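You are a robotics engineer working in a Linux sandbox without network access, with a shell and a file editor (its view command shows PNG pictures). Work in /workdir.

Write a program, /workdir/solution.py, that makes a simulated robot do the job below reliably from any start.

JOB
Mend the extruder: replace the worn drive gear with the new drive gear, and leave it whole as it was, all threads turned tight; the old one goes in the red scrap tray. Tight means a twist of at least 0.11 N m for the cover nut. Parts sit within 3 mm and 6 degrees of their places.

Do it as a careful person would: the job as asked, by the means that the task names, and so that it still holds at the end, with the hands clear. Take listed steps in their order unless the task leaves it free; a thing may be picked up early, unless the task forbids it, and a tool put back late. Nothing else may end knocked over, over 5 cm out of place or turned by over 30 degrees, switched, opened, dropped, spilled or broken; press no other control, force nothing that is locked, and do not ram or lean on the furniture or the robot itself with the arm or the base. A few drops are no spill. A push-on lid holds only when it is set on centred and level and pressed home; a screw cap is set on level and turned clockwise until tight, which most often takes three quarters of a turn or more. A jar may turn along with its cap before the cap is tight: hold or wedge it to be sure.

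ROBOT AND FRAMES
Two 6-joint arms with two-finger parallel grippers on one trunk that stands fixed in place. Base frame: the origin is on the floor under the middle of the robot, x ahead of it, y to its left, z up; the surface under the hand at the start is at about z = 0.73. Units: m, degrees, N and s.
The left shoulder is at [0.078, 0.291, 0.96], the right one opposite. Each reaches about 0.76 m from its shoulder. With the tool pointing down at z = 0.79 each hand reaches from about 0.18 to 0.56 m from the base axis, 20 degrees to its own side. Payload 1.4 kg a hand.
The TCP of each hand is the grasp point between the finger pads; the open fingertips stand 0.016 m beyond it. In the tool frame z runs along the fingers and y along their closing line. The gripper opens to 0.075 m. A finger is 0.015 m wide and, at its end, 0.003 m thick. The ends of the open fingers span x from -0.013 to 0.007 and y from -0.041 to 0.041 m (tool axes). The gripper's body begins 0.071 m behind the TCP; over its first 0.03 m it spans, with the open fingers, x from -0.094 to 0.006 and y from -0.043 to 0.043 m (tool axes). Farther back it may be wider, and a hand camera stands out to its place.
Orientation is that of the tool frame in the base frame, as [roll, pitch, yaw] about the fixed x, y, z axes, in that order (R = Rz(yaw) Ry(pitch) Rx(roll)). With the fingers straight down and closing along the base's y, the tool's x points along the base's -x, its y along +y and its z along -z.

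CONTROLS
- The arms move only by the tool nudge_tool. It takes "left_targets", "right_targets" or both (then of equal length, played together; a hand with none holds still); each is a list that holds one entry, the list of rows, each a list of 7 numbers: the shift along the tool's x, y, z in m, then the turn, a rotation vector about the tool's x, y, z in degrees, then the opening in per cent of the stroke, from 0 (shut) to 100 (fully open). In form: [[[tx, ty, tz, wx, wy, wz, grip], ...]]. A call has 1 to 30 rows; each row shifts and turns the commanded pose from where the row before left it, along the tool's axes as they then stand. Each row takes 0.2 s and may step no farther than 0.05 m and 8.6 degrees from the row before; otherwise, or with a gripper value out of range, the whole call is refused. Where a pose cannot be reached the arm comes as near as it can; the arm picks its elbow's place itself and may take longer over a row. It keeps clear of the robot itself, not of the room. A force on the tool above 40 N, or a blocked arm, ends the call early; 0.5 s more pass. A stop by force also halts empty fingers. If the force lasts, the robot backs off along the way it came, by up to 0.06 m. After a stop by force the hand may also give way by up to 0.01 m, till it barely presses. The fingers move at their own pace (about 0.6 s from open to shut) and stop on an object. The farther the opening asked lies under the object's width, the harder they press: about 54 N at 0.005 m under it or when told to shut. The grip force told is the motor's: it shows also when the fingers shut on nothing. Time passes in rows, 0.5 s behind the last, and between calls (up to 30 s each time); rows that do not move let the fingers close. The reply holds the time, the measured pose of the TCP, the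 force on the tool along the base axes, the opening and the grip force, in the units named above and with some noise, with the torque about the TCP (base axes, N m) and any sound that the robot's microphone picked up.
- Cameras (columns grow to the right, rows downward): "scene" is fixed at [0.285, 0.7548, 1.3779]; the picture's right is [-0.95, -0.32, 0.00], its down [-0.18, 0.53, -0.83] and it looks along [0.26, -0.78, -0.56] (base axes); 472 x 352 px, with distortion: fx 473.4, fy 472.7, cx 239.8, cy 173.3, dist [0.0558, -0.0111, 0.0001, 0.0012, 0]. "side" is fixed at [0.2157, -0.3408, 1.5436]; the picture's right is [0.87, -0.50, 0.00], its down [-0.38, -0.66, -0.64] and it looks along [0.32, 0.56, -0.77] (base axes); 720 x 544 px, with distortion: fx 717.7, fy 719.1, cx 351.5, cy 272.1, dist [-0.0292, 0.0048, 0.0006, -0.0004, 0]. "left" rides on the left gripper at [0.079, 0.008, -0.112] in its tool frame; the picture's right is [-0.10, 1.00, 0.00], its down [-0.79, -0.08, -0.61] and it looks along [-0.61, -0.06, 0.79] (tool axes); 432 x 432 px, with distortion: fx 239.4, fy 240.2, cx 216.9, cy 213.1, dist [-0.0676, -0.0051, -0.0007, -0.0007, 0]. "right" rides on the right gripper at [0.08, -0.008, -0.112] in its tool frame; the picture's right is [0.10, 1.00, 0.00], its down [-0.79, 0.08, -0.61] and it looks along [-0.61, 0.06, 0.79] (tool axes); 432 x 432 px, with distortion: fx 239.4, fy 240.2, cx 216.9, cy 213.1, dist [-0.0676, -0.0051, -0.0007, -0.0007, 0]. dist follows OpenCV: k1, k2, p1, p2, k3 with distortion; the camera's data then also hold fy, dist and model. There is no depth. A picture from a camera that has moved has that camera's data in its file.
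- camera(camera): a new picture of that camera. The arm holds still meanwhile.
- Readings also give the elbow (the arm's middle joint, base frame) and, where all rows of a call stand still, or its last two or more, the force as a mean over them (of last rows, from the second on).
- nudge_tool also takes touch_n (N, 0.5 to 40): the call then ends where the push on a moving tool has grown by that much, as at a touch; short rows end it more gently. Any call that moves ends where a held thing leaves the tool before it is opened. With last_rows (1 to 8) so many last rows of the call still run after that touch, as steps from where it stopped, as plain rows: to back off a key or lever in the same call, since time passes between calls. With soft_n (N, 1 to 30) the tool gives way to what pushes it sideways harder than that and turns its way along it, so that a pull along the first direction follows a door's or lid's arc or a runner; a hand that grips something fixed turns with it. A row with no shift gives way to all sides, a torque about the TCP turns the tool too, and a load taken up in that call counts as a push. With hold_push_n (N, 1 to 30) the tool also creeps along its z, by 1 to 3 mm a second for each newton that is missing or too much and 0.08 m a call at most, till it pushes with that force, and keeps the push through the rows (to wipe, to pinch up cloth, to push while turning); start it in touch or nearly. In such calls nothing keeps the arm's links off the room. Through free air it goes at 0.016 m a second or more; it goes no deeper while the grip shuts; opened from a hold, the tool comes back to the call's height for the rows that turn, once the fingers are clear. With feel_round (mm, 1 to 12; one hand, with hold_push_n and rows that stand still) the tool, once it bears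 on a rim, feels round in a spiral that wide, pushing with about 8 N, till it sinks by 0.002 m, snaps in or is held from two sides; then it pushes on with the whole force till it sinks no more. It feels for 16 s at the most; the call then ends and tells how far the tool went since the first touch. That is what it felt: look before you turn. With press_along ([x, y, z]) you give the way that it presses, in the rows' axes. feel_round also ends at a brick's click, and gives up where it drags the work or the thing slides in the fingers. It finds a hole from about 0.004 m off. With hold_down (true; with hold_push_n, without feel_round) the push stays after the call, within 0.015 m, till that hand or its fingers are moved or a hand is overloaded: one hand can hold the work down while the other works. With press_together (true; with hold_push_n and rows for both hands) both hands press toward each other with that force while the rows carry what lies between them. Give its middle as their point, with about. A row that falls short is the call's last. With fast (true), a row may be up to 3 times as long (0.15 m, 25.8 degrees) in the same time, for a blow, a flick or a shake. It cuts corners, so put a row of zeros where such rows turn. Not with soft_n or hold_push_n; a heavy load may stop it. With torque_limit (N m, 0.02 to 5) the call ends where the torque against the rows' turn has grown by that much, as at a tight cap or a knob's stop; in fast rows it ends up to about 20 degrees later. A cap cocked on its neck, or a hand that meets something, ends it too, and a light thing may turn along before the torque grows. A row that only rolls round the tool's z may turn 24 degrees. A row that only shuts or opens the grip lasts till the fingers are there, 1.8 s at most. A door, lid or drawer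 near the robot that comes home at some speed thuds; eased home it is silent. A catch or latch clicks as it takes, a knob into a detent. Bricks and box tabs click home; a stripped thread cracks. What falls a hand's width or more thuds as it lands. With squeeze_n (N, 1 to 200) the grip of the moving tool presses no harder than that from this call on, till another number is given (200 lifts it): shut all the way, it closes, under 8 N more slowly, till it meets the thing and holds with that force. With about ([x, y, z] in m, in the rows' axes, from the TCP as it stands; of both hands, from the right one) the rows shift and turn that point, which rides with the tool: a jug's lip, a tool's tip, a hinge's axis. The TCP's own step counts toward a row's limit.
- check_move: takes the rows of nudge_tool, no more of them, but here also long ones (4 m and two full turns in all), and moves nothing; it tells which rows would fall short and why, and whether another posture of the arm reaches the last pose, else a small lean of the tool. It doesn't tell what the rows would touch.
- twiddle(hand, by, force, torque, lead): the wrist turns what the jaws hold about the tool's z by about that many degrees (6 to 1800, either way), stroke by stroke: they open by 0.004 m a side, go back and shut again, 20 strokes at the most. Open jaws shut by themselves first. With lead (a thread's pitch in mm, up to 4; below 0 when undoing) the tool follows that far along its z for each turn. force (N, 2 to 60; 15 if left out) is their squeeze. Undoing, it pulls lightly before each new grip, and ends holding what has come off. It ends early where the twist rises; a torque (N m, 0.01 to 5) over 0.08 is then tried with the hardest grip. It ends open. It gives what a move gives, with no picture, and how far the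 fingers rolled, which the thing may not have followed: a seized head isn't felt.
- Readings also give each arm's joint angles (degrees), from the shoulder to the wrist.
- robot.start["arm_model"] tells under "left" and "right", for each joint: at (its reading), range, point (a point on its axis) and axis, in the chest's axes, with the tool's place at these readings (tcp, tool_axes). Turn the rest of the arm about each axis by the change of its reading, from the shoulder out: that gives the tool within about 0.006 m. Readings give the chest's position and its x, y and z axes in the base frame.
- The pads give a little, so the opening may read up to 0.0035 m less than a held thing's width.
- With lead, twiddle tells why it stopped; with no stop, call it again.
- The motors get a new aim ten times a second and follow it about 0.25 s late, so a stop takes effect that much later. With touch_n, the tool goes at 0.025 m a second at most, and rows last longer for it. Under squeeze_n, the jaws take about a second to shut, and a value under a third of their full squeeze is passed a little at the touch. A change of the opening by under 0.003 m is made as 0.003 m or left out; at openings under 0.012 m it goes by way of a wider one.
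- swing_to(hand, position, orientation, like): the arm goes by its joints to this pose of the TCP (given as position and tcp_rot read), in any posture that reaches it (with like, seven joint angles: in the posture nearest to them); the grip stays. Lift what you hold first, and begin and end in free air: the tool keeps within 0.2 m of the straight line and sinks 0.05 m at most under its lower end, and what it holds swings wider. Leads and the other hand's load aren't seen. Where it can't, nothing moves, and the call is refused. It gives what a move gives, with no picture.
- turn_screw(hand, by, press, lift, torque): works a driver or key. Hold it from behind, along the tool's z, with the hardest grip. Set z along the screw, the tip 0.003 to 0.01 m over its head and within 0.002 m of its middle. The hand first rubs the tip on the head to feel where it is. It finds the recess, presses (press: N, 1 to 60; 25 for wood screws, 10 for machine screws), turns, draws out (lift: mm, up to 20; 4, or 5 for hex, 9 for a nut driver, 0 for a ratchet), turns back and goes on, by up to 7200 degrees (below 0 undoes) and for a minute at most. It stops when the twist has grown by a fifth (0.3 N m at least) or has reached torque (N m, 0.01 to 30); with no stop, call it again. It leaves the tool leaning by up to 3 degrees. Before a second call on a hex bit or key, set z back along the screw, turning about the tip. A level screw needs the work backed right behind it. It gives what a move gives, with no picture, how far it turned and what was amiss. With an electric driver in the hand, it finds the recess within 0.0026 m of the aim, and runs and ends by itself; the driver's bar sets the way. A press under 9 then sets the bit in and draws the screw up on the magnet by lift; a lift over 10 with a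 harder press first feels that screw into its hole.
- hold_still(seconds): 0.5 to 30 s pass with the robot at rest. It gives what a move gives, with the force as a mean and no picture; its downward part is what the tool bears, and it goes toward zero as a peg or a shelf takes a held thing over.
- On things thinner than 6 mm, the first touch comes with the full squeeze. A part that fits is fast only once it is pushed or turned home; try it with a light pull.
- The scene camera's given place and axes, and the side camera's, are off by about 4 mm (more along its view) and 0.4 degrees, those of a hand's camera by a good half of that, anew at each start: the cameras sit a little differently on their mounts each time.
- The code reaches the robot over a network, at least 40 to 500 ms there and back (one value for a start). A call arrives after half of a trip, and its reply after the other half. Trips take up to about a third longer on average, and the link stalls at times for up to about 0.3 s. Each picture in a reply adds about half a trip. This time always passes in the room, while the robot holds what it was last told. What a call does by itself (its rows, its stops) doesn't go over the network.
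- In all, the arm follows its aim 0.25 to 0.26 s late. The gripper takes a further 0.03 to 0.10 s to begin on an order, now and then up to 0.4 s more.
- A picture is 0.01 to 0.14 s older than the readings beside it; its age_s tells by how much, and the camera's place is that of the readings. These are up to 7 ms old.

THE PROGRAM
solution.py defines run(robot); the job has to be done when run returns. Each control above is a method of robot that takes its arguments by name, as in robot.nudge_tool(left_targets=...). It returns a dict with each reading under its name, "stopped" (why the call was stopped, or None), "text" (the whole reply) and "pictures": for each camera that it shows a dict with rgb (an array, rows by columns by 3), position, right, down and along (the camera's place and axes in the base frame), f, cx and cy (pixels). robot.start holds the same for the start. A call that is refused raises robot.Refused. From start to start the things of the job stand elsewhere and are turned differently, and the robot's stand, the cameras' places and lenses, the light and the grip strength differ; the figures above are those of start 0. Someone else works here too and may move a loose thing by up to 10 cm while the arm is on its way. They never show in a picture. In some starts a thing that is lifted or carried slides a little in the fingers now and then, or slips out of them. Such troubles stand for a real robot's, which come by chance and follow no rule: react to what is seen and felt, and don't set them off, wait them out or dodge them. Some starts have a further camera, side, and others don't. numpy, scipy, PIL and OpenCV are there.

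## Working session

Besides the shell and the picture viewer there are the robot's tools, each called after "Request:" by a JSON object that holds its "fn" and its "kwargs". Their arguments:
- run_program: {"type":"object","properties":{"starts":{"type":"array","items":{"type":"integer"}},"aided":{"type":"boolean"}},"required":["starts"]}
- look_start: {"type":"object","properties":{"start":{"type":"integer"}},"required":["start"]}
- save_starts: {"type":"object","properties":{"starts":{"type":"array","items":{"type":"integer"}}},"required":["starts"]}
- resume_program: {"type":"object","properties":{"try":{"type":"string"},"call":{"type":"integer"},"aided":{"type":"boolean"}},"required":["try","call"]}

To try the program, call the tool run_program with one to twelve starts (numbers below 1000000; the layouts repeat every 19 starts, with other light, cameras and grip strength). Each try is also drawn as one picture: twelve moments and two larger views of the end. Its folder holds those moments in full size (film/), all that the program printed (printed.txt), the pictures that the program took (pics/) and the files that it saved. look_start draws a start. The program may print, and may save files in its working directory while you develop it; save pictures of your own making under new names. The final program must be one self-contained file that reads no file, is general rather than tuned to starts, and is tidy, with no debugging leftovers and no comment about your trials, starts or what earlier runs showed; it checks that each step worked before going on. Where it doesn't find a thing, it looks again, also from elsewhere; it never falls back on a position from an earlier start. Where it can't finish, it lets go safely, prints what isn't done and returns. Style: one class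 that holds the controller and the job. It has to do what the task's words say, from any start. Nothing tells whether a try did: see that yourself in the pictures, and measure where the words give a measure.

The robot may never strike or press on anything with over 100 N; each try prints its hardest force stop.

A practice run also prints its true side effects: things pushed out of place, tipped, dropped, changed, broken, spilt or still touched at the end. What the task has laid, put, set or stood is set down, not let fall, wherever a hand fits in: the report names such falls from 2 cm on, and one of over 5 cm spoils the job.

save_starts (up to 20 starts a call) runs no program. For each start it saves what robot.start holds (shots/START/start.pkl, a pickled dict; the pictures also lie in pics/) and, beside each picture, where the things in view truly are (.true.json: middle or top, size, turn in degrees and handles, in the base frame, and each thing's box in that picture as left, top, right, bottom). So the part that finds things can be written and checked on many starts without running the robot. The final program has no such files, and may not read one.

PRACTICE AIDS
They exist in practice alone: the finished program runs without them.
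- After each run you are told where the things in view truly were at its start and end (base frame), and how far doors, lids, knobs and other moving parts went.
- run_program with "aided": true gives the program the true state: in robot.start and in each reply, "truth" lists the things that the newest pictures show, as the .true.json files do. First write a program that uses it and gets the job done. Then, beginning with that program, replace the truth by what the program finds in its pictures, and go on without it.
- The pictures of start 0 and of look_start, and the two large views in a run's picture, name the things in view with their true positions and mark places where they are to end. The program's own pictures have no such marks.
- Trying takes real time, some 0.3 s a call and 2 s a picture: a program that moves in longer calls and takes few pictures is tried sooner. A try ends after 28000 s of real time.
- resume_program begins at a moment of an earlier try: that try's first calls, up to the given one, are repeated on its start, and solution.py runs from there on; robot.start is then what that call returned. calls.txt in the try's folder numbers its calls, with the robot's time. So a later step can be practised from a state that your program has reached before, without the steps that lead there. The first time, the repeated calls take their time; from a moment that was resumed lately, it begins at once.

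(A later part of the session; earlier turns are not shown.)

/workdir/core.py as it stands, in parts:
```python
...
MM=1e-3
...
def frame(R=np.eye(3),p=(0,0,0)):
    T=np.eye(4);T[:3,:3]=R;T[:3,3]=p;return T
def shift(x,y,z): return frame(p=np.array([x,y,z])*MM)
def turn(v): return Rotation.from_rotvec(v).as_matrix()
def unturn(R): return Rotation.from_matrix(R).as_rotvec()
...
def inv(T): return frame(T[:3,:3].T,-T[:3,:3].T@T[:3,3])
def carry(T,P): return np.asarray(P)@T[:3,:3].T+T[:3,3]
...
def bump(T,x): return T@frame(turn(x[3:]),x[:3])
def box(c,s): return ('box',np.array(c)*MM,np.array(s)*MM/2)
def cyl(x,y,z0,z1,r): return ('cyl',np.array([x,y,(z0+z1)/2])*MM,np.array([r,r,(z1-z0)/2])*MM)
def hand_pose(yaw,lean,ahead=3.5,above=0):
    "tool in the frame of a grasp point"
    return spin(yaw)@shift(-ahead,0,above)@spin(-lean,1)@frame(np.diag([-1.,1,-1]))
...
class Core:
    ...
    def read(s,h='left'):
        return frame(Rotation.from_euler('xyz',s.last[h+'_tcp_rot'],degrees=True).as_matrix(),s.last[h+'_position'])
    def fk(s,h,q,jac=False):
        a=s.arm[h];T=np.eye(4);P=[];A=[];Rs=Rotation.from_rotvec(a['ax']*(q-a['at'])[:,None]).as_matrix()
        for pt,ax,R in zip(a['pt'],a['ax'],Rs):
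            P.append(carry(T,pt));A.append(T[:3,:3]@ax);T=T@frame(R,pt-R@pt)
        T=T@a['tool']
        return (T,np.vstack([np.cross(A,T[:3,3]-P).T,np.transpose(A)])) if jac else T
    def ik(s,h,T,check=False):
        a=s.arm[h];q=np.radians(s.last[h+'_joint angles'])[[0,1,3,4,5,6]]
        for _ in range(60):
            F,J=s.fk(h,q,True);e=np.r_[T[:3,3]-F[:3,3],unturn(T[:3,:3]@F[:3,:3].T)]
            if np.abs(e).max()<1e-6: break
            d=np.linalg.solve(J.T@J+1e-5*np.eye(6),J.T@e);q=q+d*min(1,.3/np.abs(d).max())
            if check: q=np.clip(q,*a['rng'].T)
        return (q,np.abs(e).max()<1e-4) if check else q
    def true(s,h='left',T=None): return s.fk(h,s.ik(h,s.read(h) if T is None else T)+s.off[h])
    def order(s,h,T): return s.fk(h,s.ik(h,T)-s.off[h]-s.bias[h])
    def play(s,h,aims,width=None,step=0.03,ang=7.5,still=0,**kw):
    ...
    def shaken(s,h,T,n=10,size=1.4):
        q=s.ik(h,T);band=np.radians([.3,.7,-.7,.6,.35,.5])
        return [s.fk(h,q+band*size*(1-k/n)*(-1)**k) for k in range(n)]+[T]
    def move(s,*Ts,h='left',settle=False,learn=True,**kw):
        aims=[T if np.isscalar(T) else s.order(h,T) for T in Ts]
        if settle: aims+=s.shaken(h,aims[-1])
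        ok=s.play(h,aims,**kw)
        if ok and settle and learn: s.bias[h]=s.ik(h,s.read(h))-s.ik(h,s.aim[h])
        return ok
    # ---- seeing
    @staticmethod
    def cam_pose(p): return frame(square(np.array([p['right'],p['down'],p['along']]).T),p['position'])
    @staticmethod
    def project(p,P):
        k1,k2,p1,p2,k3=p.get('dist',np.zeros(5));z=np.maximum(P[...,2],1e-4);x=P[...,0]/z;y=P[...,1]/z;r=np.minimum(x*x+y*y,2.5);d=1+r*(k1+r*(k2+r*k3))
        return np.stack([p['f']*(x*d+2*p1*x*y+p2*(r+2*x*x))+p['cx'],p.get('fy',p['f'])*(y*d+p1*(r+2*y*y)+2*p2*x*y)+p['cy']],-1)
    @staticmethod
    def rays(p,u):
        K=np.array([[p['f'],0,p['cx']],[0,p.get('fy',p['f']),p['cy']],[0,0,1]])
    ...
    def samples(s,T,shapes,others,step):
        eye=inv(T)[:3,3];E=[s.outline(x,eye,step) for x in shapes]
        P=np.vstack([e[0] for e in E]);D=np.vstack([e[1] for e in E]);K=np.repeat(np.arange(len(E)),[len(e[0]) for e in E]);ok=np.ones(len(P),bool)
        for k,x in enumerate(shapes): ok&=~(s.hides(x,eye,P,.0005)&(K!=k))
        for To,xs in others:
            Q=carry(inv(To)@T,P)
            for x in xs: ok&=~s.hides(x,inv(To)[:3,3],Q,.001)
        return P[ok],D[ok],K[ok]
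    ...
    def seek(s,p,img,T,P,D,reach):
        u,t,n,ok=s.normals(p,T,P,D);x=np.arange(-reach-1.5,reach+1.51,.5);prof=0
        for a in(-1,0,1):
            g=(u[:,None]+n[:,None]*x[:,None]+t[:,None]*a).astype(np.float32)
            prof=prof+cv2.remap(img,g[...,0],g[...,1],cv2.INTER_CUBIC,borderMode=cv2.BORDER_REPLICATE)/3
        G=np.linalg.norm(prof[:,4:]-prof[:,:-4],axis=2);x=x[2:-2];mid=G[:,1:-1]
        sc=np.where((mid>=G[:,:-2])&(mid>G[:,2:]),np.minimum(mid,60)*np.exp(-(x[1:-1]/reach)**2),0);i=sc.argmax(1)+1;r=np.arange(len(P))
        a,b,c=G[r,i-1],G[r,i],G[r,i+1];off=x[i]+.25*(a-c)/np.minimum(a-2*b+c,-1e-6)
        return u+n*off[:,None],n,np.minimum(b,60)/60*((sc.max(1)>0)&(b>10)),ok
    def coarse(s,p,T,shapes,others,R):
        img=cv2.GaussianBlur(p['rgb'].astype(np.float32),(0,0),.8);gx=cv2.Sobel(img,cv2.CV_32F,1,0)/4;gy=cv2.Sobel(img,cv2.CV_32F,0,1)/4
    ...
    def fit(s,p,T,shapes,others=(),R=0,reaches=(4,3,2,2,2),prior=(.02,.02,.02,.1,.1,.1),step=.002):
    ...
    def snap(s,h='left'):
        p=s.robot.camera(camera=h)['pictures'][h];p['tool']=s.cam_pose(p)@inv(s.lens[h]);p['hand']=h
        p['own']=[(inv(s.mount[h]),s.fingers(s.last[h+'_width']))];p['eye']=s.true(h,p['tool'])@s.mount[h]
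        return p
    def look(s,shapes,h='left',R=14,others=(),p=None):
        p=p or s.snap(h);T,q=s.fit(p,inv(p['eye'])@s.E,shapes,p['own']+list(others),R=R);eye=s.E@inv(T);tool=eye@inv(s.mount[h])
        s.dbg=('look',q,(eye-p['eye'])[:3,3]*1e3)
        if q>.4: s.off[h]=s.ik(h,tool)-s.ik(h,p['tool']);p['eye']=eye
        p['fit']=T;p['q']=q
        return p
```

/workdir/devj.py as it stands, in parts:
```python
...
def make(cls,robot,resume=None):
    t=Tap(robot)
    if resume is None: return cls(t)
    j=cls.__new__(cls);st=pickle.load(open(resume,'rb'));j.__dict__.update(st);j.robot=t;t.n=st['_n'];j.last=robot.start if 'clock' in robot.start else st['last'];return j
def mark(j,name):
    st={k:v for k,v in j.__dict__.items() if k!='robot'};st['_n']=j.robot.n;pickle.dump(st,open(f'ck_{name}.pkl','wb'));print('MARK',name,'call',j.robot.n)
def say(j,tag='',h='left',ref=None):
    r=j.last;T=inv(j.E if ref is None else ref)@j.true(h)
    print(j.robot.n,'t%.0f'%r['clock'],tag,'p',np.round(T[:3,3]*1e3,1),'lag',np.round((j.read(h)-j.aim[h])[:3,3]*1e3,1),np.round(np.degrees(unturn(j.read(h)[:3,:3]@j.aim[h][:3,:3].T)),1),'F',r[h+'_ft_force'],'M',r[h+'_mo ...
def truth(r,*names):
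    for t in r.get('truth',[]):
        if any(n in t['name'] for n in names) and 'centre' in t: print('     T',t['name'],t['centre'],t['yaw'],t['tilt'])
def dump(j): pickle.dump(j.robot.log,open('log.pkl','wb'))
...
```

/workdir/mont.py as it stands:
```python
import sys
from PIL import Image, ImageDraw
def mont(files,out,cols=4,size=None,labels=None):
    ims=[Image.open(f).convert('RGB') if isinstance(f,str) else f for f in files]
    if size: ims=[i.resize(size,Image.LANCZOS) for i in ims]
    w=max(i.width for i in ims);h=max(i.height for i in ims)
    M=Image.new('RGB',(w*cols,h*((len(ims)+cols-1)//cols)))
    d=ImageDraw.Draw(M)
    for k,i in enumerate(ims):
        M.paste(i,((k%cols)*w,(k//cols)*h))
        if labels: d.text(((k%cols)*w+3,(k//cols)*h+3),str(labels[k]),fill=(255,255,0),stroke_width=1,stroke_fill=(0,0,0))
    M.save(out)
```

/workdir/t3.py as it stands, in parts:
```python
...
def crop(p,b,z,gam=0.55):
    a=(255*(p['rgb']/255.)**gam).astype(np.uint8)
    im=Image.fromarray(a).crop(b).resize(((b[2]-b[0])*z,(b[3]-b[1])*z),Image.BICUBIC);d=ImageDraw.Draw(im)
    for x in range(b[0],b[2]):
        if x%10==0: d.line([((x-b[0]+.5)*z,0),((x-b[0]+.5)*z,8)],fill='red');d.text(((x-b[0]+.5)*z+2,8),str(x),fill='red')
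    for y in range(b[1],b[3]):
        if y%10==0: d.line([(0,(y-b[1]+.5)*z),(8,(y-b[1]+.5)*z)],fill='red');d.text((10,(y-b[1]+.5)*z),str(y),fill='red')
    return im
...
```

View /tmp/a.png

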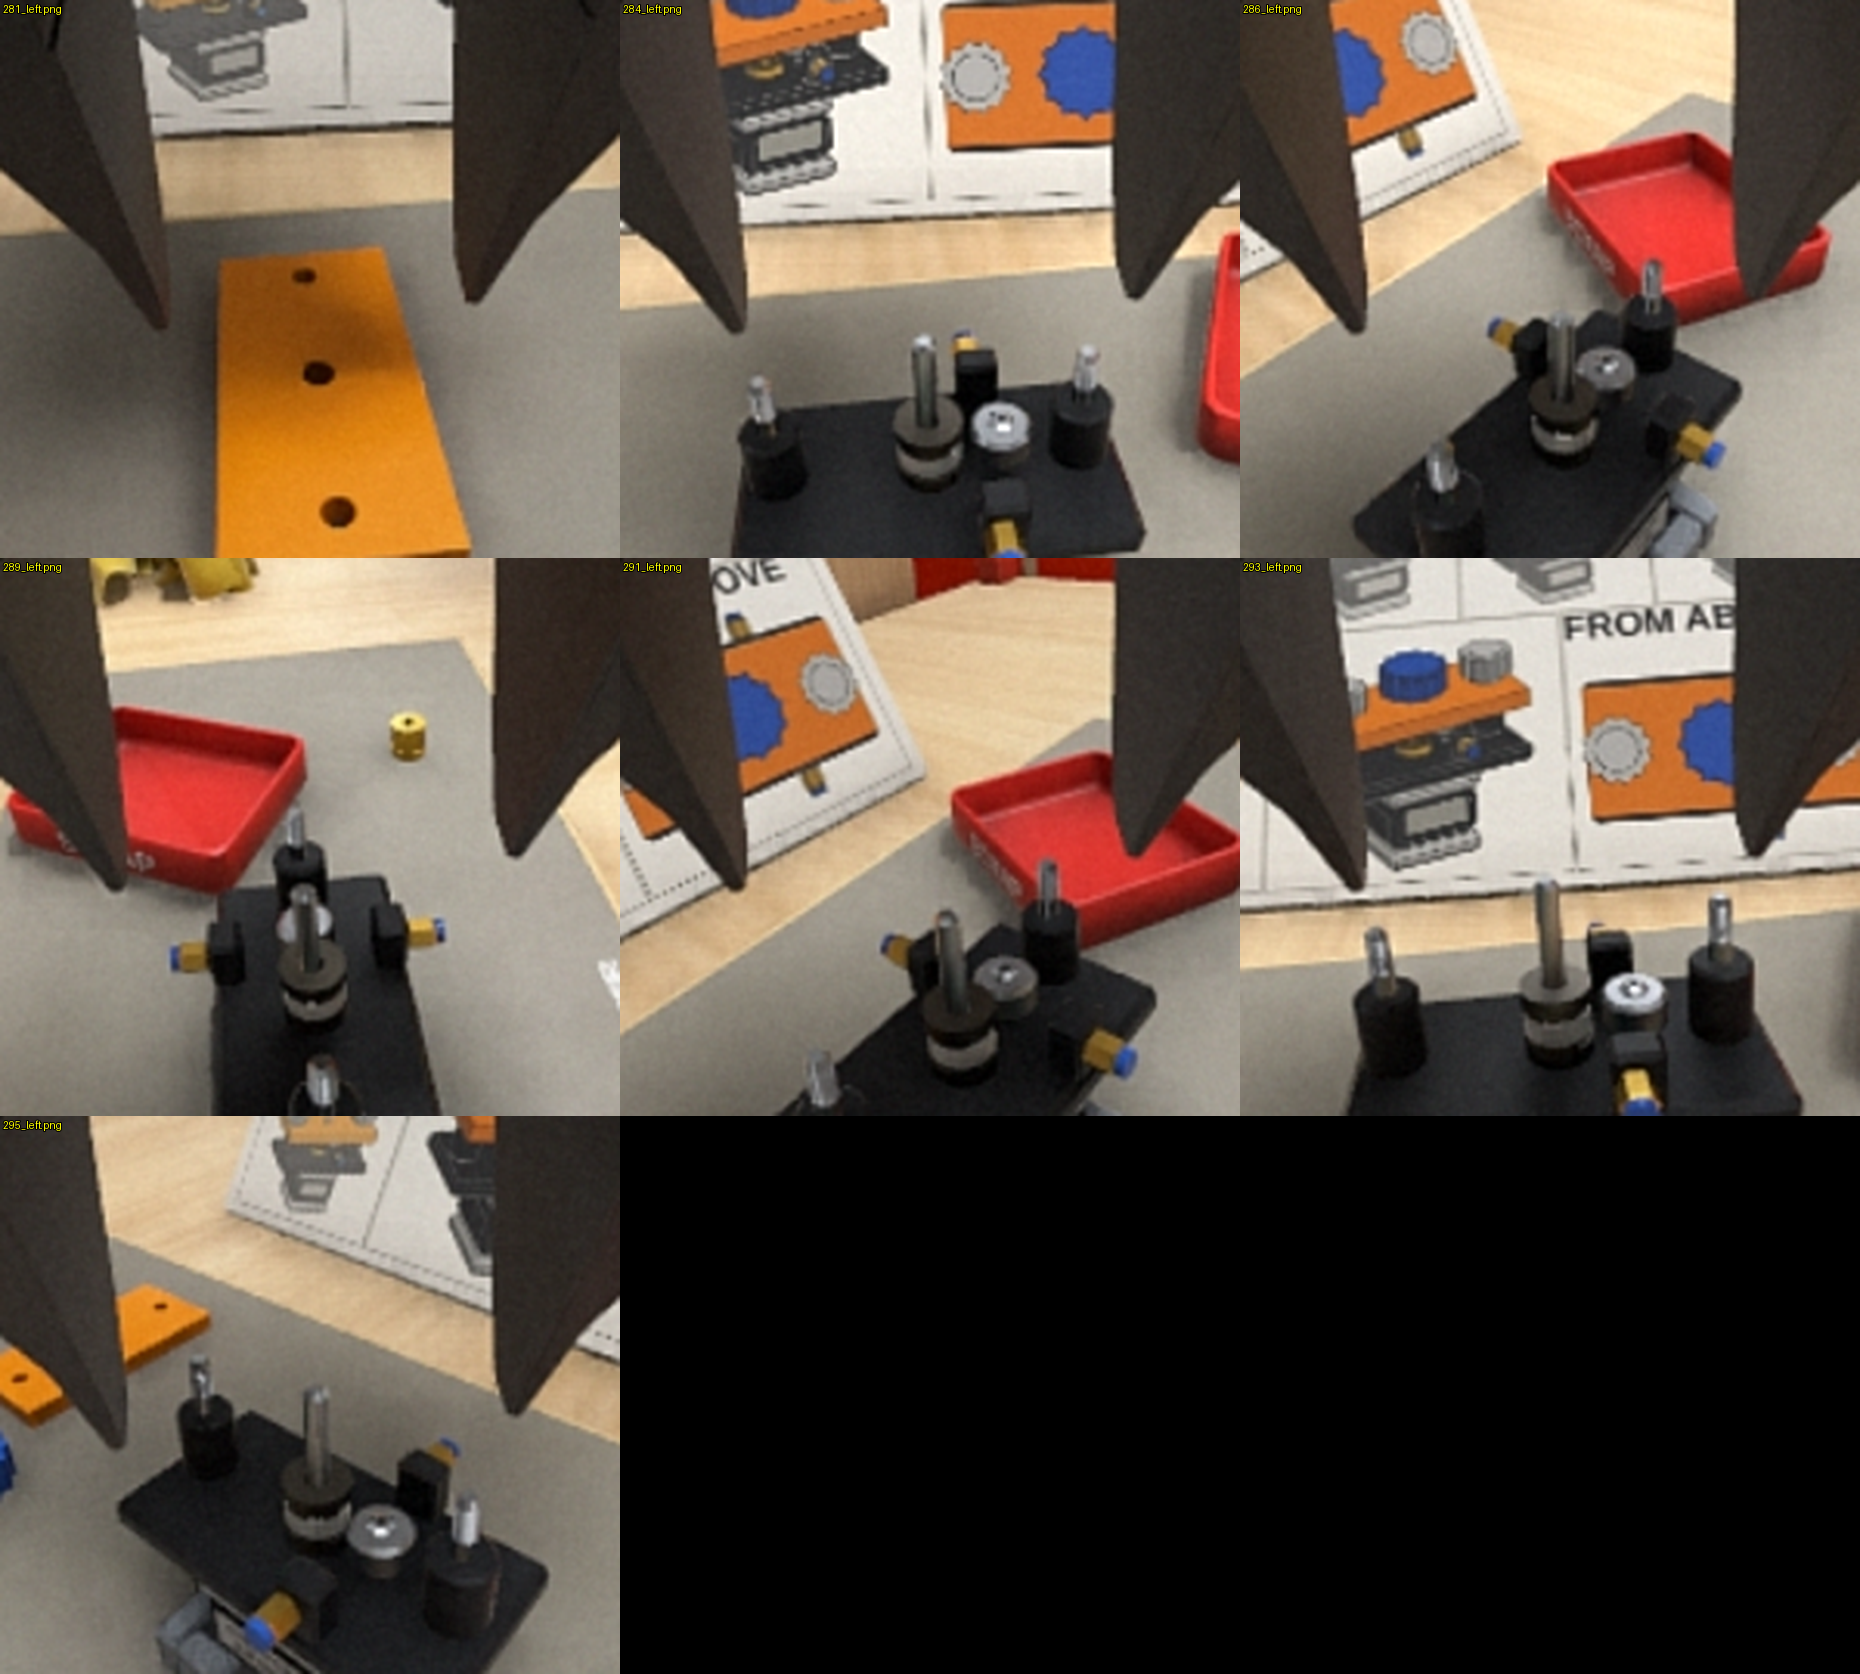

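```bash
cd /workdir && cat > off.py <<'EOF'
import pickle,numpy as np,cv2
from core import *
from PIL import Image,ImageDraw
from mont import mont
np.set_printoptions(precision=2,suppress=True,linewidth=200)
C=Core.__new__(Core)
def pics(run):
    out=[]
    for n,k,kw,r in pickle.load(open(f'runs/{run}/log.pkl','rb')):
        if k=='camera':
            p=r['pictures'][kw['camera']];p['n']=n;p['truth']=r.get('truth');out.append(p)
    return out
def draw(p,items,crop=None,z=4,half=(60,50),rot=True,step=.001,gamma=.7):
    "items: (T,shapes,others,colour)"
    U=[]
    for T,sh,ot,col in items:
        P,D,K=C.samples(T,sh,ot,step);U.append((C.project(p,carry(T,P)),col))
    if crop is None:
        c=np.median(U[0][0],0);crop=[int(c[0]-half[0]),int(c[1]-half[1]),int(c[0]+half[0]),int(c[1]+half[1])]
    im=Image.fromarray((255*(p['rgb']/255.)**gamma).astype(np.uint8)).crop(crop);im=im.resize((int(im.width*z),int(im.height*z)),Image.BICUBIC);d=ImageDraw.Draw(im)
    for u,col in U:
        for x,y in (u+.5-crop[:2])*z: d.ellipse([x-.7,y-.7,x+.7,y+.7],fill=col)
    return im.rotate(180) if rot else im
def bundle(ps,Ts,model,x0,sig,iters=(3,2,2,2,1.5),others=None,step=.001):
    "fits model parameters (dict, mm) and the poses together"
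    names=list(x0);x=np.array([x0[k] for k in names],float);xs=x.copy();L=np.array([1/sig.get(k,3.)**2 for k in names]);Ts=list(Ts)
    for reach in iters:
        n=len(names);H=np.zeros((n+6*len(ps),)*2);g=np.zeros(len(H));tot=0;cnt=0
        for i,(p,T) in enumerate(zip(ps,Ts)):
            sh=model(dict(zip(names,x)));P,D,K=C.samples(T,sh,p['own']+(others[i] if others else []),step)
            m,nn,w,ok=C.seek(p,p['rgb'].astype(np.float32),T,P,D,reach);w=w*ok
            cen=np.array([s[1] for s in sh])[K];hal=np.array([s[2] for s in sh])[K];rel=(P-cen)/hal
            def f(xx,d):
                s2=model(dict(zip(names,xx)));Q=np.array([s[1] for s in s2])[K]+rel*np.array([s[2] for s in s2])[K]
                return ((C.project(p,carry(bump(T,d),Q))-m)*nn).sum(1)
            r=f(x,np.zeros(6));J=np.zeros((len(r),len(H)))
            for a in range(n): J[:,a]=(f(x+np.eye(n)[a]*1e-3,np.zeros(6))-r)*1e3
            for a in range(6): J[:,n+6*i+a]=(f(x,np.eye(6)[a]*1e-6)-r)*1e6
            c=max(.5,reach*.3);W=w/(1+(r/c)**2)**2/c**2;H+=J.T@(J*W[:,None]);g+=J.T@(W*r);tot+=((np.abs(r)<.8)&(w>0)).sum();cnt+=ok.sum()
        H[:n,:n]+=np.diag(L);g[:n]+=L*(x-xs);H[n:,n:]+=np.diag(np.tile([1e4]*3+[400]*3,len(ps)))
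        d=-np.linalg.solve(H,g);x=x+d[:n];Ts=[bump(T,d[n+6*i:n+6*i+6]) for i,T in enumerate(Ts)]
    sd=np.sqrt(np.diag(np.linalg.inv(H))[:n])
    print('inliers %.2f'%(tot/cnt),' '.join('%s=%.2f(%.2f)'%a for a in zip(names,x,sd)))
    return dict(zip(names,x)),Ts
EOF
cat > t6.py <<'EOF'
from off import *
ps=pics('012_start0')[1:]
E=shift(525,130,800)
x0=dict(px=46,py=90,pz=-25,pr=7,pt=0,st=15,sh=21,iy=-16.5,ir=6.5,i0=-12,i1=-5,gx=19,gy=-9,gw=6,gl=9,gt=-5,fx=31,fr=3,fz=-10)
def model(a):
    g=type('o',(),a)
    return [box((0,0,(g.pz-17)/2),(g.px,g.py,-17-g.pz)),cyl(0,0,-17,-1,7.5),cyl(0,0,-1,g.sh,2.5),cyl(0,g.iy,g.i0,g.i1,g.ir)]+[x for k in(-1,1) for x in(cyl(0,35*k,-17,g.pt,g.pr),cyl(0,35*k,g.pt,g.st,2.5),box((k*g.gx,g.gy,(g.gt-17)/2),(g.gw,g.gl,g.gt+17)),box((k*(g.fx+g.gx+g.gw/2)/2,g.gy,g.fz),(g.fx-g.gx-g.gw/2,2*g.fr,2*g.fr)))]
Ts=[]
import pickle
j=pickle.load(open('runs/011_start0/ck_coverup.pkl','rb'));C.__dict__.update(j)
for p in ps:
    T=inv(C.true('left',p['tool'])@C.mount['left'])@E
    T,q=C.fit(p,T,model(x0),p['own'],R=12,prior=(.004,.004,.004,.02,.02,.02));print(q);Ts.append(T)
x,Ts=bundle(ps,Ts,model,x0,dict(pt=.3),iters=(4,4,3,3,3,2,2,2,2,2))
mont([draw(p,[(T,model(x),p['own'],(0,255,0))],half=(78,62),z=4,step=.0015) for p,T in zip(ps,Ts)],'/tmp/a.png',3)
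pickle.dump((x,Ts),open('/tmp/body.pkl','wb'))
for p,T in zip(ps,Ts): print((E@inv(T)-C.true('left',p['tool'])@C.mount['left'])[:3,3]*1e3)
EOF
python3 t6.py
```

```text
0.5314685314685315
0.5299145299145299
0.5434782608695652
0.48211243611584326
0.5507246376811594
0.4552980132450331
inliers 0.57 px=46.32(0.08) py=88.51(0.09) pz=-23.23(0.09) pr=6.65(0.02) pt=-0.03(0.07) st=13.47(0.09) sh=20.82(0.12) iy=-16.32(0.07) ir=6.90(0.04) i0=-11.07(0.22) i1=-5.12(0.08) gx=18.78(0.06) gy=-8.75(0.09) gw=7.56(0.12) gl=8.94(0.27) gt=-4.39(0.14) fx=30.31(0.08) fr=2.57(0.07) fz=-9.49(0.12)
[-1.21 -0.09 -1.24]
[-0.74  1.26 -2.01]
[-0.74  2.88 -6.67]
[ 0.37  0.77 -1.52]
[1.17 0.39 0.09]
[ 1.57 -2.47 -5.7 ]
```

View /tmp/a.png

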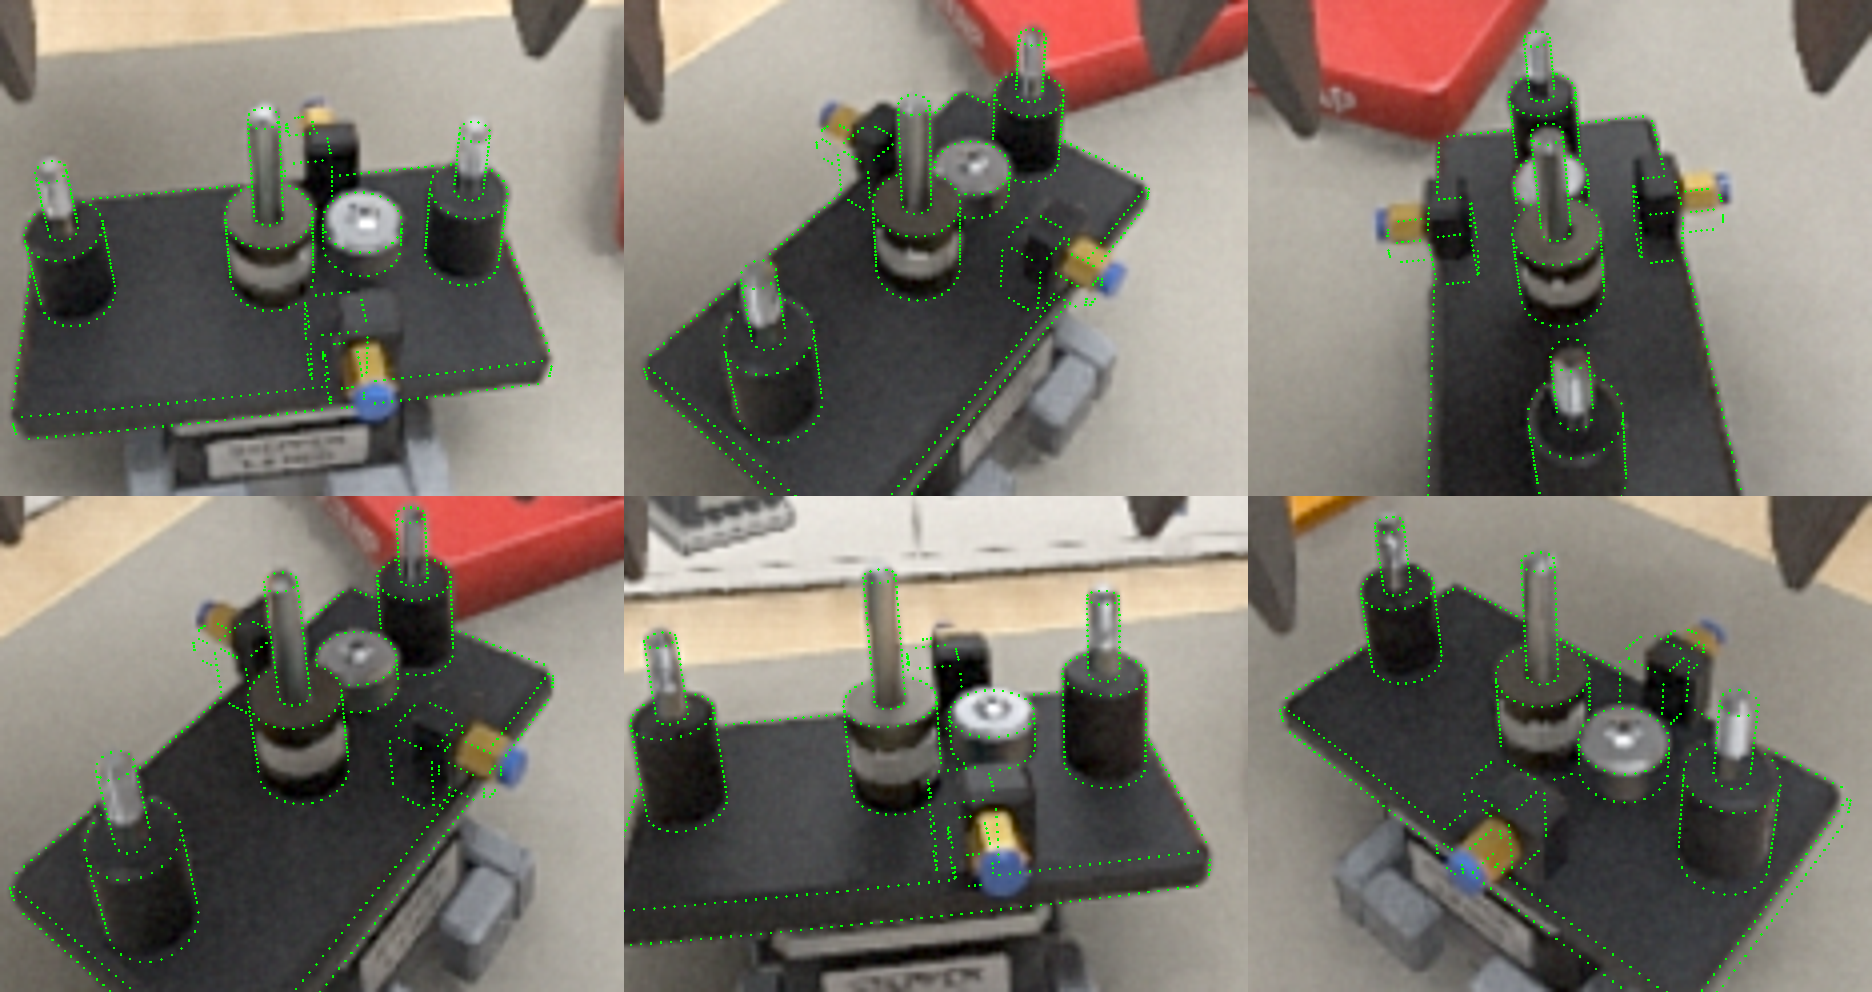

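```bash
cd /workdir && sed -i 's/^x0=.*/x0=dict(px=46,py=90,pz=-23,pr=7,pt=0,st=14,sh=21,iy=-16.3,ir=6.7,i0=-11,i1=-5,gx=19,gy=-13.5,gw=6,gl=10,gt=-3,fx=33,fr=3,fz=-9)/' t6.py && sed -i 's/half=(78,62),z=4/half=(78,62),z=3.2/' t6.py && python3 t6.py
```

```text
0.6230899830220713
0.541095890410959
0.599644128113879
0.5468483816013628
0.5975177304964538
0.5615763546798029
inliers 0.64 px=46.56(0.08) py=88.17(0.09) pz=-22.86(0.09) pr=6.69(0.02) pt=-0.02(0.07) st=13.53(0.09) sh=20.90(0.11) iy=-16.55(0.06) ir=6.95(0.04) i0=-11.10(0.18) i1=-5.21(0.07) gx=19.81(0.05) gy=-13.59(0.04) gw=7.75(0.09) gl=9.73(0.09) gt=-3.18(0.08) fx=32.70(0.07) fr=2.71(0.04) fz=-9.01(0.09)
[-1.2  -0.56 -1.6 ]
[ 0.31  1.67 -2.99]
[-0.73  0.3  -3.67]
[ 0.66  0.72 -1.7 ]
[ 1.52 -0.17  0.34]
[-1.15 -1.24 -2.09]
```

View /tmp/a.png

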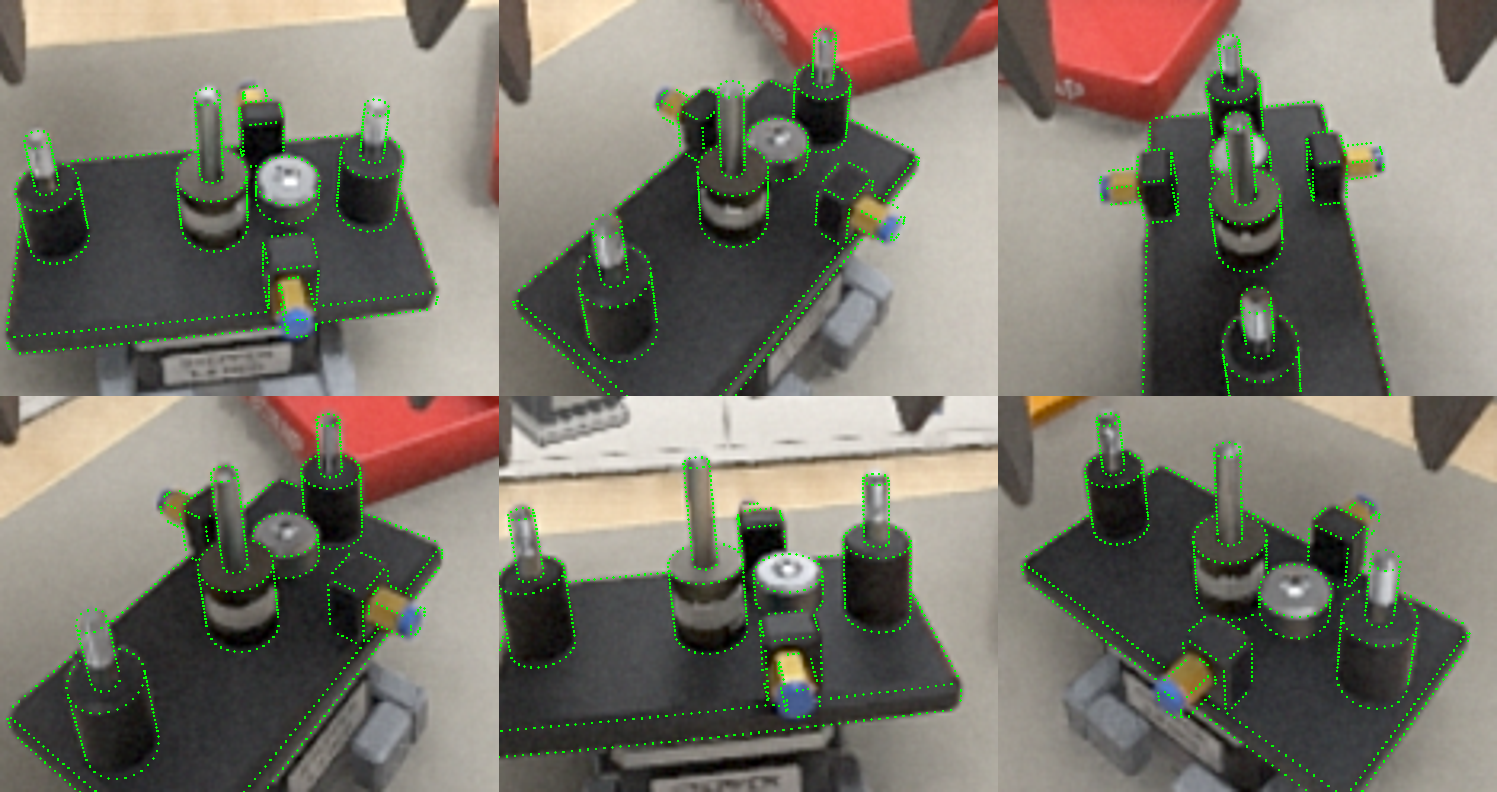

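```bash
cd /workdir && cat > t7.py <<'EOF'
from off import *
import sys
x0,Ts=pickle.load(open('/tmp/body.pkl','rb'))
ps=pics('012_start0')[1:]
def model(a):
    g=type('o',(),a)
    return [box((0,0,(g.pz-17)/2),(g.px,g.py,-17-g.pz)),cyl(0,0,-17,-1,g.gr),cyl(0,0,-1,g.sh,g.sr),cyl(0,g.iy,g.i0,g.i1,g.ir)]+[x for k in(-1,1) for x in(cyl(0,35*k,-17,g.pt,g.pr),cyl(0,35*k,g.pt,g.st,2.5),box((k*g.gx,g.gy,(g.gt-17)/2),(g.gw,g.gl,g.gt+17)),box((k*(g.fx+g.gx+g.gw/2)/2,g.gy,g.fz),(g.fx-g.gx-g.gw/2,2*g.fr,2*g.fr)))]
x0['gr']=7.5;x0['sr']=2.5
for gam in (1,1.5,2.2):
    qs=[dict(p,rgb=(p['rgb']/160.)**gam*160) for p in ps]
    x,T2=bundle(qs,Ts,model,x0,dict(pt=.3),iters=(2,2,2,2,2))
# edge profile of a sharp black/white edge
p=ps[0];im=p['rgb'].astype(float)
print(im[300,95:135,1].astype(int));print(im[300,290:330,1].astype(int))
EOF
python3 t7.py
```

```text
inliers 0.64 px=46.62(0.08) py=88.23(0.09) pz=-22.74(0.09) pr=6.68(0.02) pt=0.03(0.07) st=13.62(0.09) sh=20.99(0.11) iy=-16.58(0.06) ir=6.96(0.04) i0=-11.02(0.18) i1=-5.14(0.07) gx=19.86(0.04) gy=-13.62(0.04) gw=7.90(0.08) gl=9.66(0.09) gt=-3.16(0.08) fx=32.65(0.07) fr=2.72(0.04) fz=-8.96(0.09) gr=7.32(0.03) sr=2.49(0.02)
inliers 0.62 px=46.73(0.08) py=88.43(0.09) pz=-22.82(0.10) pr=6.81(0.03) pt=0.18(0.08) st=13.63(0.10) sh=21.02(0.11) iy=-16.55(0.06) ir=6.83(0.04) i0=-11.22(0.24) i1=-5.17(0.08) gx=19.86(0.05) gy=-13.61(0.04) gw=7.92(0.10) gl=9.89(0.10) gt=-3.11(0.09) fx=32.67(0.07) fr=2.70(0.04) fz=-8.92(0.09) gr=7.30(0.03) sr=2.52(0.02)
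inliers 0.52 px=46.79(0.09) py=88.58(0.10) pz=-22.97(0.12) pr=6.93(0.03) pt=0.21(0.09) st=13.64(0.10) sh=21.08(0.12) iy=-16.52(0.07) ir=6.69(0.04) i0=-11.42(0.50) i1=-5.17(0.09) gx=19.81(0.08) gy=-13.59(0.04) gw=7.89(0.17) gl=10.09(0.10) gt=-2.91(0.10) fx=32.66(0.07) fr=2.64(0.04) fz=-8.92(0.10) gr=7.29(0.04) sr=2.54(0.02)
[113 115 114  99  84  58  34  35  36  37  33  35  35  36  41  39  38  40  42  39  36  34  39  42  39  37  40  43  44  42  42  41  41  43  45  46  47  44  42  40]
[28 29 27 26 24 25 27 28 27 28 28 27 29 31 27 27 28 33 36 34 35 36 38 42 39 43 43 41 42 45 47 45 45 46 48 49 48 50 50 50]
```

```bash
cd /workdir && python3 - <<'EOF'
s=open('core.py').read()
s=s.replace("""        a,b,c=G[r,i-1],G[r,i],G[r,i+1];off=x[i]+.25*(a-c)/np.minimum(a-2*b+c,-1e-6)
        return u+n*off[:,None],n,np.minimum(b,60)/60*((sc.max(1)>0)&(b>10)),ok
""","""        w=np.minimum(G[r,i],60)/60*((sc.max(1)>0)&(G[r,i]>10));G=np.linalg.norm(prof[:,4:]**2-prof[:,:-4]**2,axis=2)
        i=np.clip(i+np.argmax([G[r,i-1],G[r,i],G[r,i+1]],0)-1,1,len(x)-2)
        a,b,c=G[r,i-1],G[r,i],G[r,i+1];off=x[i]+np.clip(.25*(a-c)/np.minimum(a-2*b+c,-1e-6),-.4,.4)
        return u+n*off[:,None],n,w,ok
""")
s=s.replace("""    # ---- seeing
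""","""    def glide(s,T,h='left',step=.002,size=1.,start=None,**kw):
        "along a straight line, with a dither that keeps the joints from sticking"
        a=s.ik(h,s.aim[h]);b=s.ik(h,s.order(h,T));band=np.radians([.3,.7,-.7,.6,.35,.5])
        A=s.aim[h];B=s.order(h,T);n=max(2,int(np.ceil(np.linalg.norm((B-A)[:3,3])/step)));w=unturn(A[:3,:3].T@B[:3,:3])
        path=[frame(A[:3,:3]@turn(w*k/n),A[:3,3]+(B-A)[:3,3]*k/n) for k in range(1,n+1)]
        return s.play(h,[s.fk(h,s.ik(h,P)+band*size*(-1)**(n-k+1)) for k,P in enumerate(path)]+s.shaken(h,B,6,size),**kw)
    def goto(s,T,shapes,tol=.7,tries=4,others=(),**kw):
        for k in range(tries):
            s.move(T,settle=True,**kw);p=s.look(shapes,others=others);e=(s.true()-T)[:3,3]/MM
            print('   goto',k,'q%.2f'%p['q'],'corr',s.dbg[2].round(1),'err',e.round(1))
            if np.linalg.norm(e)<tol: break
        return p
    # ---- seeing
""")
s=s.replace("""        s.dbg=('look',q,(eye-p['eye'])[:3,3]*1e3)""","""        s.dbg=('look',round(float(q),2),((tool-s.true(h,p['tool']))[:3,3]*1e3).round(1))""")
open('core.py','w').write(s)
s=open('devj.py').read()
s+='''
BODY=[box((0,0,-20),(46.8,88.5,6)),cyl(0,0,-17,21,2.5),cyl(0,-16.5,-11,-5.1,6.7)]+[x for k in(-1,1) for x in(cyl(0,35*k,-17,0,6.95),cyl(0,35*k,0,13.6,2.5),box((k*19.9,-13.6,-10),(8,10,14)),box((k*28.3,-13.6,-9),(8.8,5.4,5.4)))]
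GEAR=[cyl(0,0,-17,-1,7.4)]
def thing(r,name): return [t for t in r['truth'] if t['name']==name]
'''
open('devj.py','w').write(s)
EOF
cat > solution.py <<'EOF'
import sys; sys.path.insert(0,'/workdir')
from devj import *
def run(robot):
    j=make(Core,robot,'/workdir/runs/012_start0/ck_open.pkl')
    j.off=pickle.load(open('/workdir/runs/011_start0/ck_coverup.pkl','rb'))['off']
    g=lambda z,x=0,y=0:j.E@shift(x,y,z)@hand_pose(-90,20)
    j.move(j.E@shift(0,0,55)@hand_pose(0,20),g(55))
    j.goto(g(30),BODY+GEAR,tol=1.5,width=28)
    j.goto(g(10),BODY+GEAR)
    j.move(10,squeeze_n=25);say(j,'shut');j.look(BODY+GEAR);print(j.dbg);truth(j.last,'gear','body')
    mark(j,'worn')
    for z in (20,35,55):
        j.glide(g(z));j.look(BODY);print(j.dbg);say(j,'up');truth(j.last,'worn','body')
    mark(j,'wornup')
    S=shift(577,-10,743);G=S@shift(0,0,27)@hand_pose(-35,30)
    j.move(g(70),shift(0,0,90)@G);j.move(shift(0,0,15)@G,settle=True);say(j,'over',ref=S);j.snap()
    j.glide(shift(0,0,-3)@G);say(j,'down',ref=S);truth(j.last,'worn')
    j.move(j.true(),28,shift(0,0,40)@G);j.snap();truth(j.robot.log[-1][3],'worn','tray')
    S=shift(470,-35,739);G=S@shift(0,0,27)@hand_pose(-45,20)
    j.move(shift(0,0,60)@G);j.move(shift(0,0,30)@G,settle=True,width=40);j.snap();say(j,'over new',ref=S)
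    j.move(shift(0,0,0)@G,settle=True);j.snap();say(j,'at new',ref=S)
    mark(j,'atnew')
    dump(j)
EOF
```

```text
(no output)
```

Request:
{"fn": "resume_program", "kwargs": {"try": "012_start0", "call": 242, "aided": true}}

```text
start 0: the program ran to its end; ended at 565 s after 30 calls; force stops 0; side effects: none; picture: runs/013_start0/film.png
truly, at the start (base frame, m): new drive gear middle [0.47, -0.035, 0.747], turned -105.0 degrees; extruder cover middle [0.525, 0.13, 0.804], turned -90.0 degrees; cover nut middle [0.525, 0.165, 0.815], turned -90.0 degrees; cover nut middle [0.525, 0.095, 0.815], turned -90.0 degrees; feed wheel middle [0.525, 0.13, 0.819], turned -90.0 degrees; red scrap tray top [0.577, -0.01, 0.743], turned 153.0 degrees; extruder body middle [0.525, 0.13, 0.78], turned -90.0 degrees; printer repair board middle [0.535, 0.13, 0.741], turned -90.0 degrees; scrap tray middle [0.577, -0.01, 0.75], turned 153.0 degrees
truly, at the end (base frame, m): new drive gear middle [0.47, -0.035, 0.747], turned -105.0 degrees; extruder cover middle [0.572, 0.291, 0.743], turned 0.0 degrees; cover nut middle [0.497, 0.312, 0.746], turned -102.0 degrees; cover nut middle [0.496, 0.361, 0.746], turned 158.0 degrees; feed wheel middle [0.498, 0.26, 0.745], turned -55.0 degrees; worn drive gear middle [0.581, -0.013, 0.751], turned -49.0 degrees; red scrap tray top [0.577, -0.01, 0.743], turned 153.0 degrees; scrap tray middle [0.577, -0.01, 0.75], turned 153.0 degrees; extruder body middle [0.525, 0.13, 0.78], turned -90.0 degrees; printer repair board middle [0.535, 0.13, 0.741], turned -90.0 degrees; yellow bench cloth middle [0.606, -0.333, 0.749], its own corners [[0.542, -0.266, 0.739], [0.591, -0.337, 0.73], [0.579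, -0.379, 0.742], [0.66, -0.262, 0.731]], 25% lying open; extruder leaflet middle [0.806, 0.156, 0.863], turned -94.0 degrees
   goto 0 q0.66 corr [-0.8 -0.9 -0.8] err [ 1.1 -0.1  0.8]
   goto 0 q0.66 corr [-0.  -0.5 -0.2] err [-0.9 -0.5 -1.9]
   goto 1 q0.64 corr [-0.2 -0.5 -0.2] err [ 0.5 -0.3  0.5]
   goto 2 q0.60 corr [0.2 0.  0.2] err [ 0.3 -0.3  1.7]
   goto 3 q0.69 corr [-0.   0.2 -0.2] err [-0.3  0.8 -1.5]
254 t528 shut p [-0.2  4.8 10.4] lag [-4.4  1.7  4.9] [0.9 0.1 0.3] F [0.6, -0.2, 0.0] M [0.02, 0.05, -0.01] w 0.0138 21.3  
('look', 0.63, array([ 0. , -0. , -0.6]))
     T new drive gear [0.47, -0.035, 0.747] -105.0 0
     T worn drive gear [0.525, 0.129, 0.791] -103.0 0
     T extruder body [0.525, 0.13, 0.78] -90.0 0
MARK worn call 255
('look', 0.61, array([ 0.1, -0.7,  0.4]))
257 t532 up p [-0.4  4.1 19.7] lag [-4.9  2.5  2. ] [1.2 0.2 0.3] F [-0.6, 0.2, -0.9] M [-0.02, -0.01, 0.04] w 0.0138 21.4  
     T worn drive gear [0.525, 0.129, 0.801] -103.0 1
     T extruder body [0.525, 0.13, 0.78] -90.0 0
('look', 0.65, array([0. , 1.7, 0.1]))
259 t537 up p [-0.7  5.8 32.7] lag [-5.   1.8  0.2] [1.  0.2 0.4] F [-0.7, -0.4, -1.0] M [0.02, 0.01, 0.01] w 0.0138 21.0  
     T worn drive gear [0.524, 0.13, 0.814] -103.0 1
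     T extruder body [0.525, 0.13, 0.78] -90.0 0
('look', 0.67, array([-0.8,  0.4,  0.3]))
261 t542 up p [-2.3  4.  52.7] lag [-5.6  1.2  0.2] [0.9 0.2 0.2] F [0.8, 0.5, 0.2] M [-0.02, 0.0, -0.01] w 0.0138 20.9  
     T worn drive gear [0.523, 0.128, 0.834] -104.0 0
     T extruder body [0.525, 0.13, 0.78] -90.0 0
MARK wornup call 261
263 t549 over p [-4.1  3.2 40.9] lag [-3.7  1.5  2.5] [0.8 0.1 0.2] F [-0.7, 0.2, 0.0] M [0.01, 0.04, 0.01] w 0.0138 20.5  
265 t554 down p [-1.2  1.4 30.2] lag [-1.9  0.7  8.7] [ 0.4 -0.6  0.2] F [-1.4, 0.2, 0.5] M [0.05, -0.02, 0.01] w 0.0138 21.4  
     T worn drive gear [0.581, -0.013, 0.752] -49.0 6
     T worn drive gear [0.581, -0.013, 0.751] -49.0 0
     T scrap tray [0.577, -0.01, 0.75] 153.0 0
270 t561 over new p [-1.8  0.6 54.6] lag [-4.   1.6 -0.1] [0.8 0.1 0. ] F [-0.1, -0.6, 0.3] M [-0.01, 0.03, -0.03] w 0.0398 0.0  
272 t565 at new p [-3.   2.8 27.7] lag [-4.6  1.9  0.7] [0.8 0.1 0.3] F [0.2, -0.7, 0.3] M [-0.03, 0.02, 0.02] w 0.0398 0.0  
MARK atnew call 272
```

```bash
cd /workdir && cat > t8.py <<'EOF'
from off import *
import sys
j=pickle.load(open('runs/012_start0/ck_open.pkl','rb'));C.__dict__.update(j);A=C.aim['left']
for n,k,kw,r in pickle.load(open('runs/013_start0/log.pkl','rb')):
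    if k!='nudge_tool': continue
    C.last=r;q0=C.ik('left',A)
    for row in kw['left_targets'][0]: A=A@frame(turn(np.radians(row[3:6])),row[:3])
    q=C.ik('left',A);print(n,len(kw['left_targets'][0]),'dq',np.degrees(q-q0).round(1),'lag',np.degrees(C.ik('left',C.read())-q),'q',np.degrees(q).round(0))
EOF
python3 t8.py; cat runs/013_start0/calls.txt | tail -32 | cut -c1-60 | head -14
```

```text
243 19 dq [  -4.5    0.9   -7.3    8.7  -38.6 -138.1] lag [ 0.47 -1.55  1.65 -0.48  0.73  0.79] q [ 17.  55.  52.  67.  69. -71.]
244 12 dq [ 0.   1.   3.9 -4.9  0.   0. ] lag [ 0.32 -1.54  2.02 -0.66  0.78  0.59] q [ 17.  56.  56.  63.  69. -71.]
246 12 dq [ 0.3  2.3  0.5 -1.6  0.9 -0.1] lag [ 0.33 -1.44  2.23 -0.77  0.71  0.47] q [ 17.  58.  57.  61.  70. -71.]
248 12 dq [-0.1 -0.5  0.5 -0.5  0.1  0.2] lag [ 0.3  -1.22  1.65 -0.32  0.77  0.43] q [ 17.  58.  57.  60.  70. -71.]
250 12 dq [ 0.1 -0.5  0.9 -0.8  0.3  0. ] lag [ 0.35 -1.52  1.85 -0.43  0.83  0.43] q [ 18.  57.  58.  60.  71. -71.]
252 12 dq [-0.1  0.4 -0.4  0.3 -0.3  0. ] lag [ 0.27 -1.33  1.81 -0.4   0.77  0.48] q [ 17.  58.  58.  60.  70. -71.]
254 1 dq [0. 0. 0. 0. 0. 0.] lag [ 0.24 -1.36  1.39  0.16  0.84  0.51] q [ 17.  58.  58.  60.  70. -71.]
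256 14 dq [-0.2 -1.5  0.1  0.7 -0.8 -0.4] lag [ 0.27 -1.21  1.73 -0.18  1.14  0.49] q [ 17.  56.  58.  61.  69. -72.]
258 15 dq [-0.2 -0.7 -2.1  2.9 -0.3 -0.2] lag [ 0.28 -1.26  2.21 -0.75  0.93  0.68] q [ 17.  55.  56.  64.  69. -72.]
260 18 dq [ 0.5  0.3 -5.1  5.5  1.   0.4] lag [ 0.34 -1.48  2.64 -0.91  0.85  0.49] q [ 18.  56.  50.  69.  70. -71.]
262 9 dq [ 12.7  18.5 -33.2  -8.5  17.1  67.3] lag [ 0.17 -4.24  7.5  -2.9   0.45 -0.13] q [30. 74. 17. 61. 87. -4.]
263 14 dq [ -0.   -0.5  18.  -17.6  -0.   -0. ] lag [ 0.26 -1.4   2.09 -0.27  0.79  0.13] q [30. 74. 35. 43. 87. -4.]
265 16 dq [ 0.   1.4  1.2 -2.9 -0.   0.4] lag [ 0.24 -2.36  2.84 -0.8   0.77  0.06] q [30. 75. 36. 40. 87. -4.]
266 4 dq [ 0.  -2.6 -4.7  7.3  0.   0. ] lag [ 0.12 -1.54  2.9  -0.58  0.73  0.  ] q [30. 73. 32. 47. 87. -4.]
268 4 dq [  8.4 -13.3  19.6   3.8   0.2  -1.8] lag [ 0.37 -0.27  0.99 -0.25  0.84  0.38] q [39. 59. 51. 51. 87. -5.]
269 13 dq [ 0.   2.   3.3 -5.2  0.   0. ] lag [ 0.34 -0.55  1.    0.13  0.68  0.15] q [39. 61. 55. 46. 87. -5.]
271 12 dq [-0.1  1.8  3.2 -5.1  0.1 -0. ] lag [ 0.35 -0.72  1.17  0.17  0.72  0.4 ] q [39. 63. 58. 41. 88. -5.]
241 501.8 s nudge_tool
242 502.1 s camera
243 506.9 s nudge_tool
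244 510.3 s nudge_tool
245 510.6 s camera
246 514.1 s nudge_tool
247 514.5 s camera
248 517.9 s nudge_tool
249 518.2 s camera
250 521.7 s nudge_tool
251 522.0 s camera
252 525.6 s nudge_tool
253 526.0 s camera
254 528.1 s nudge_tool
```

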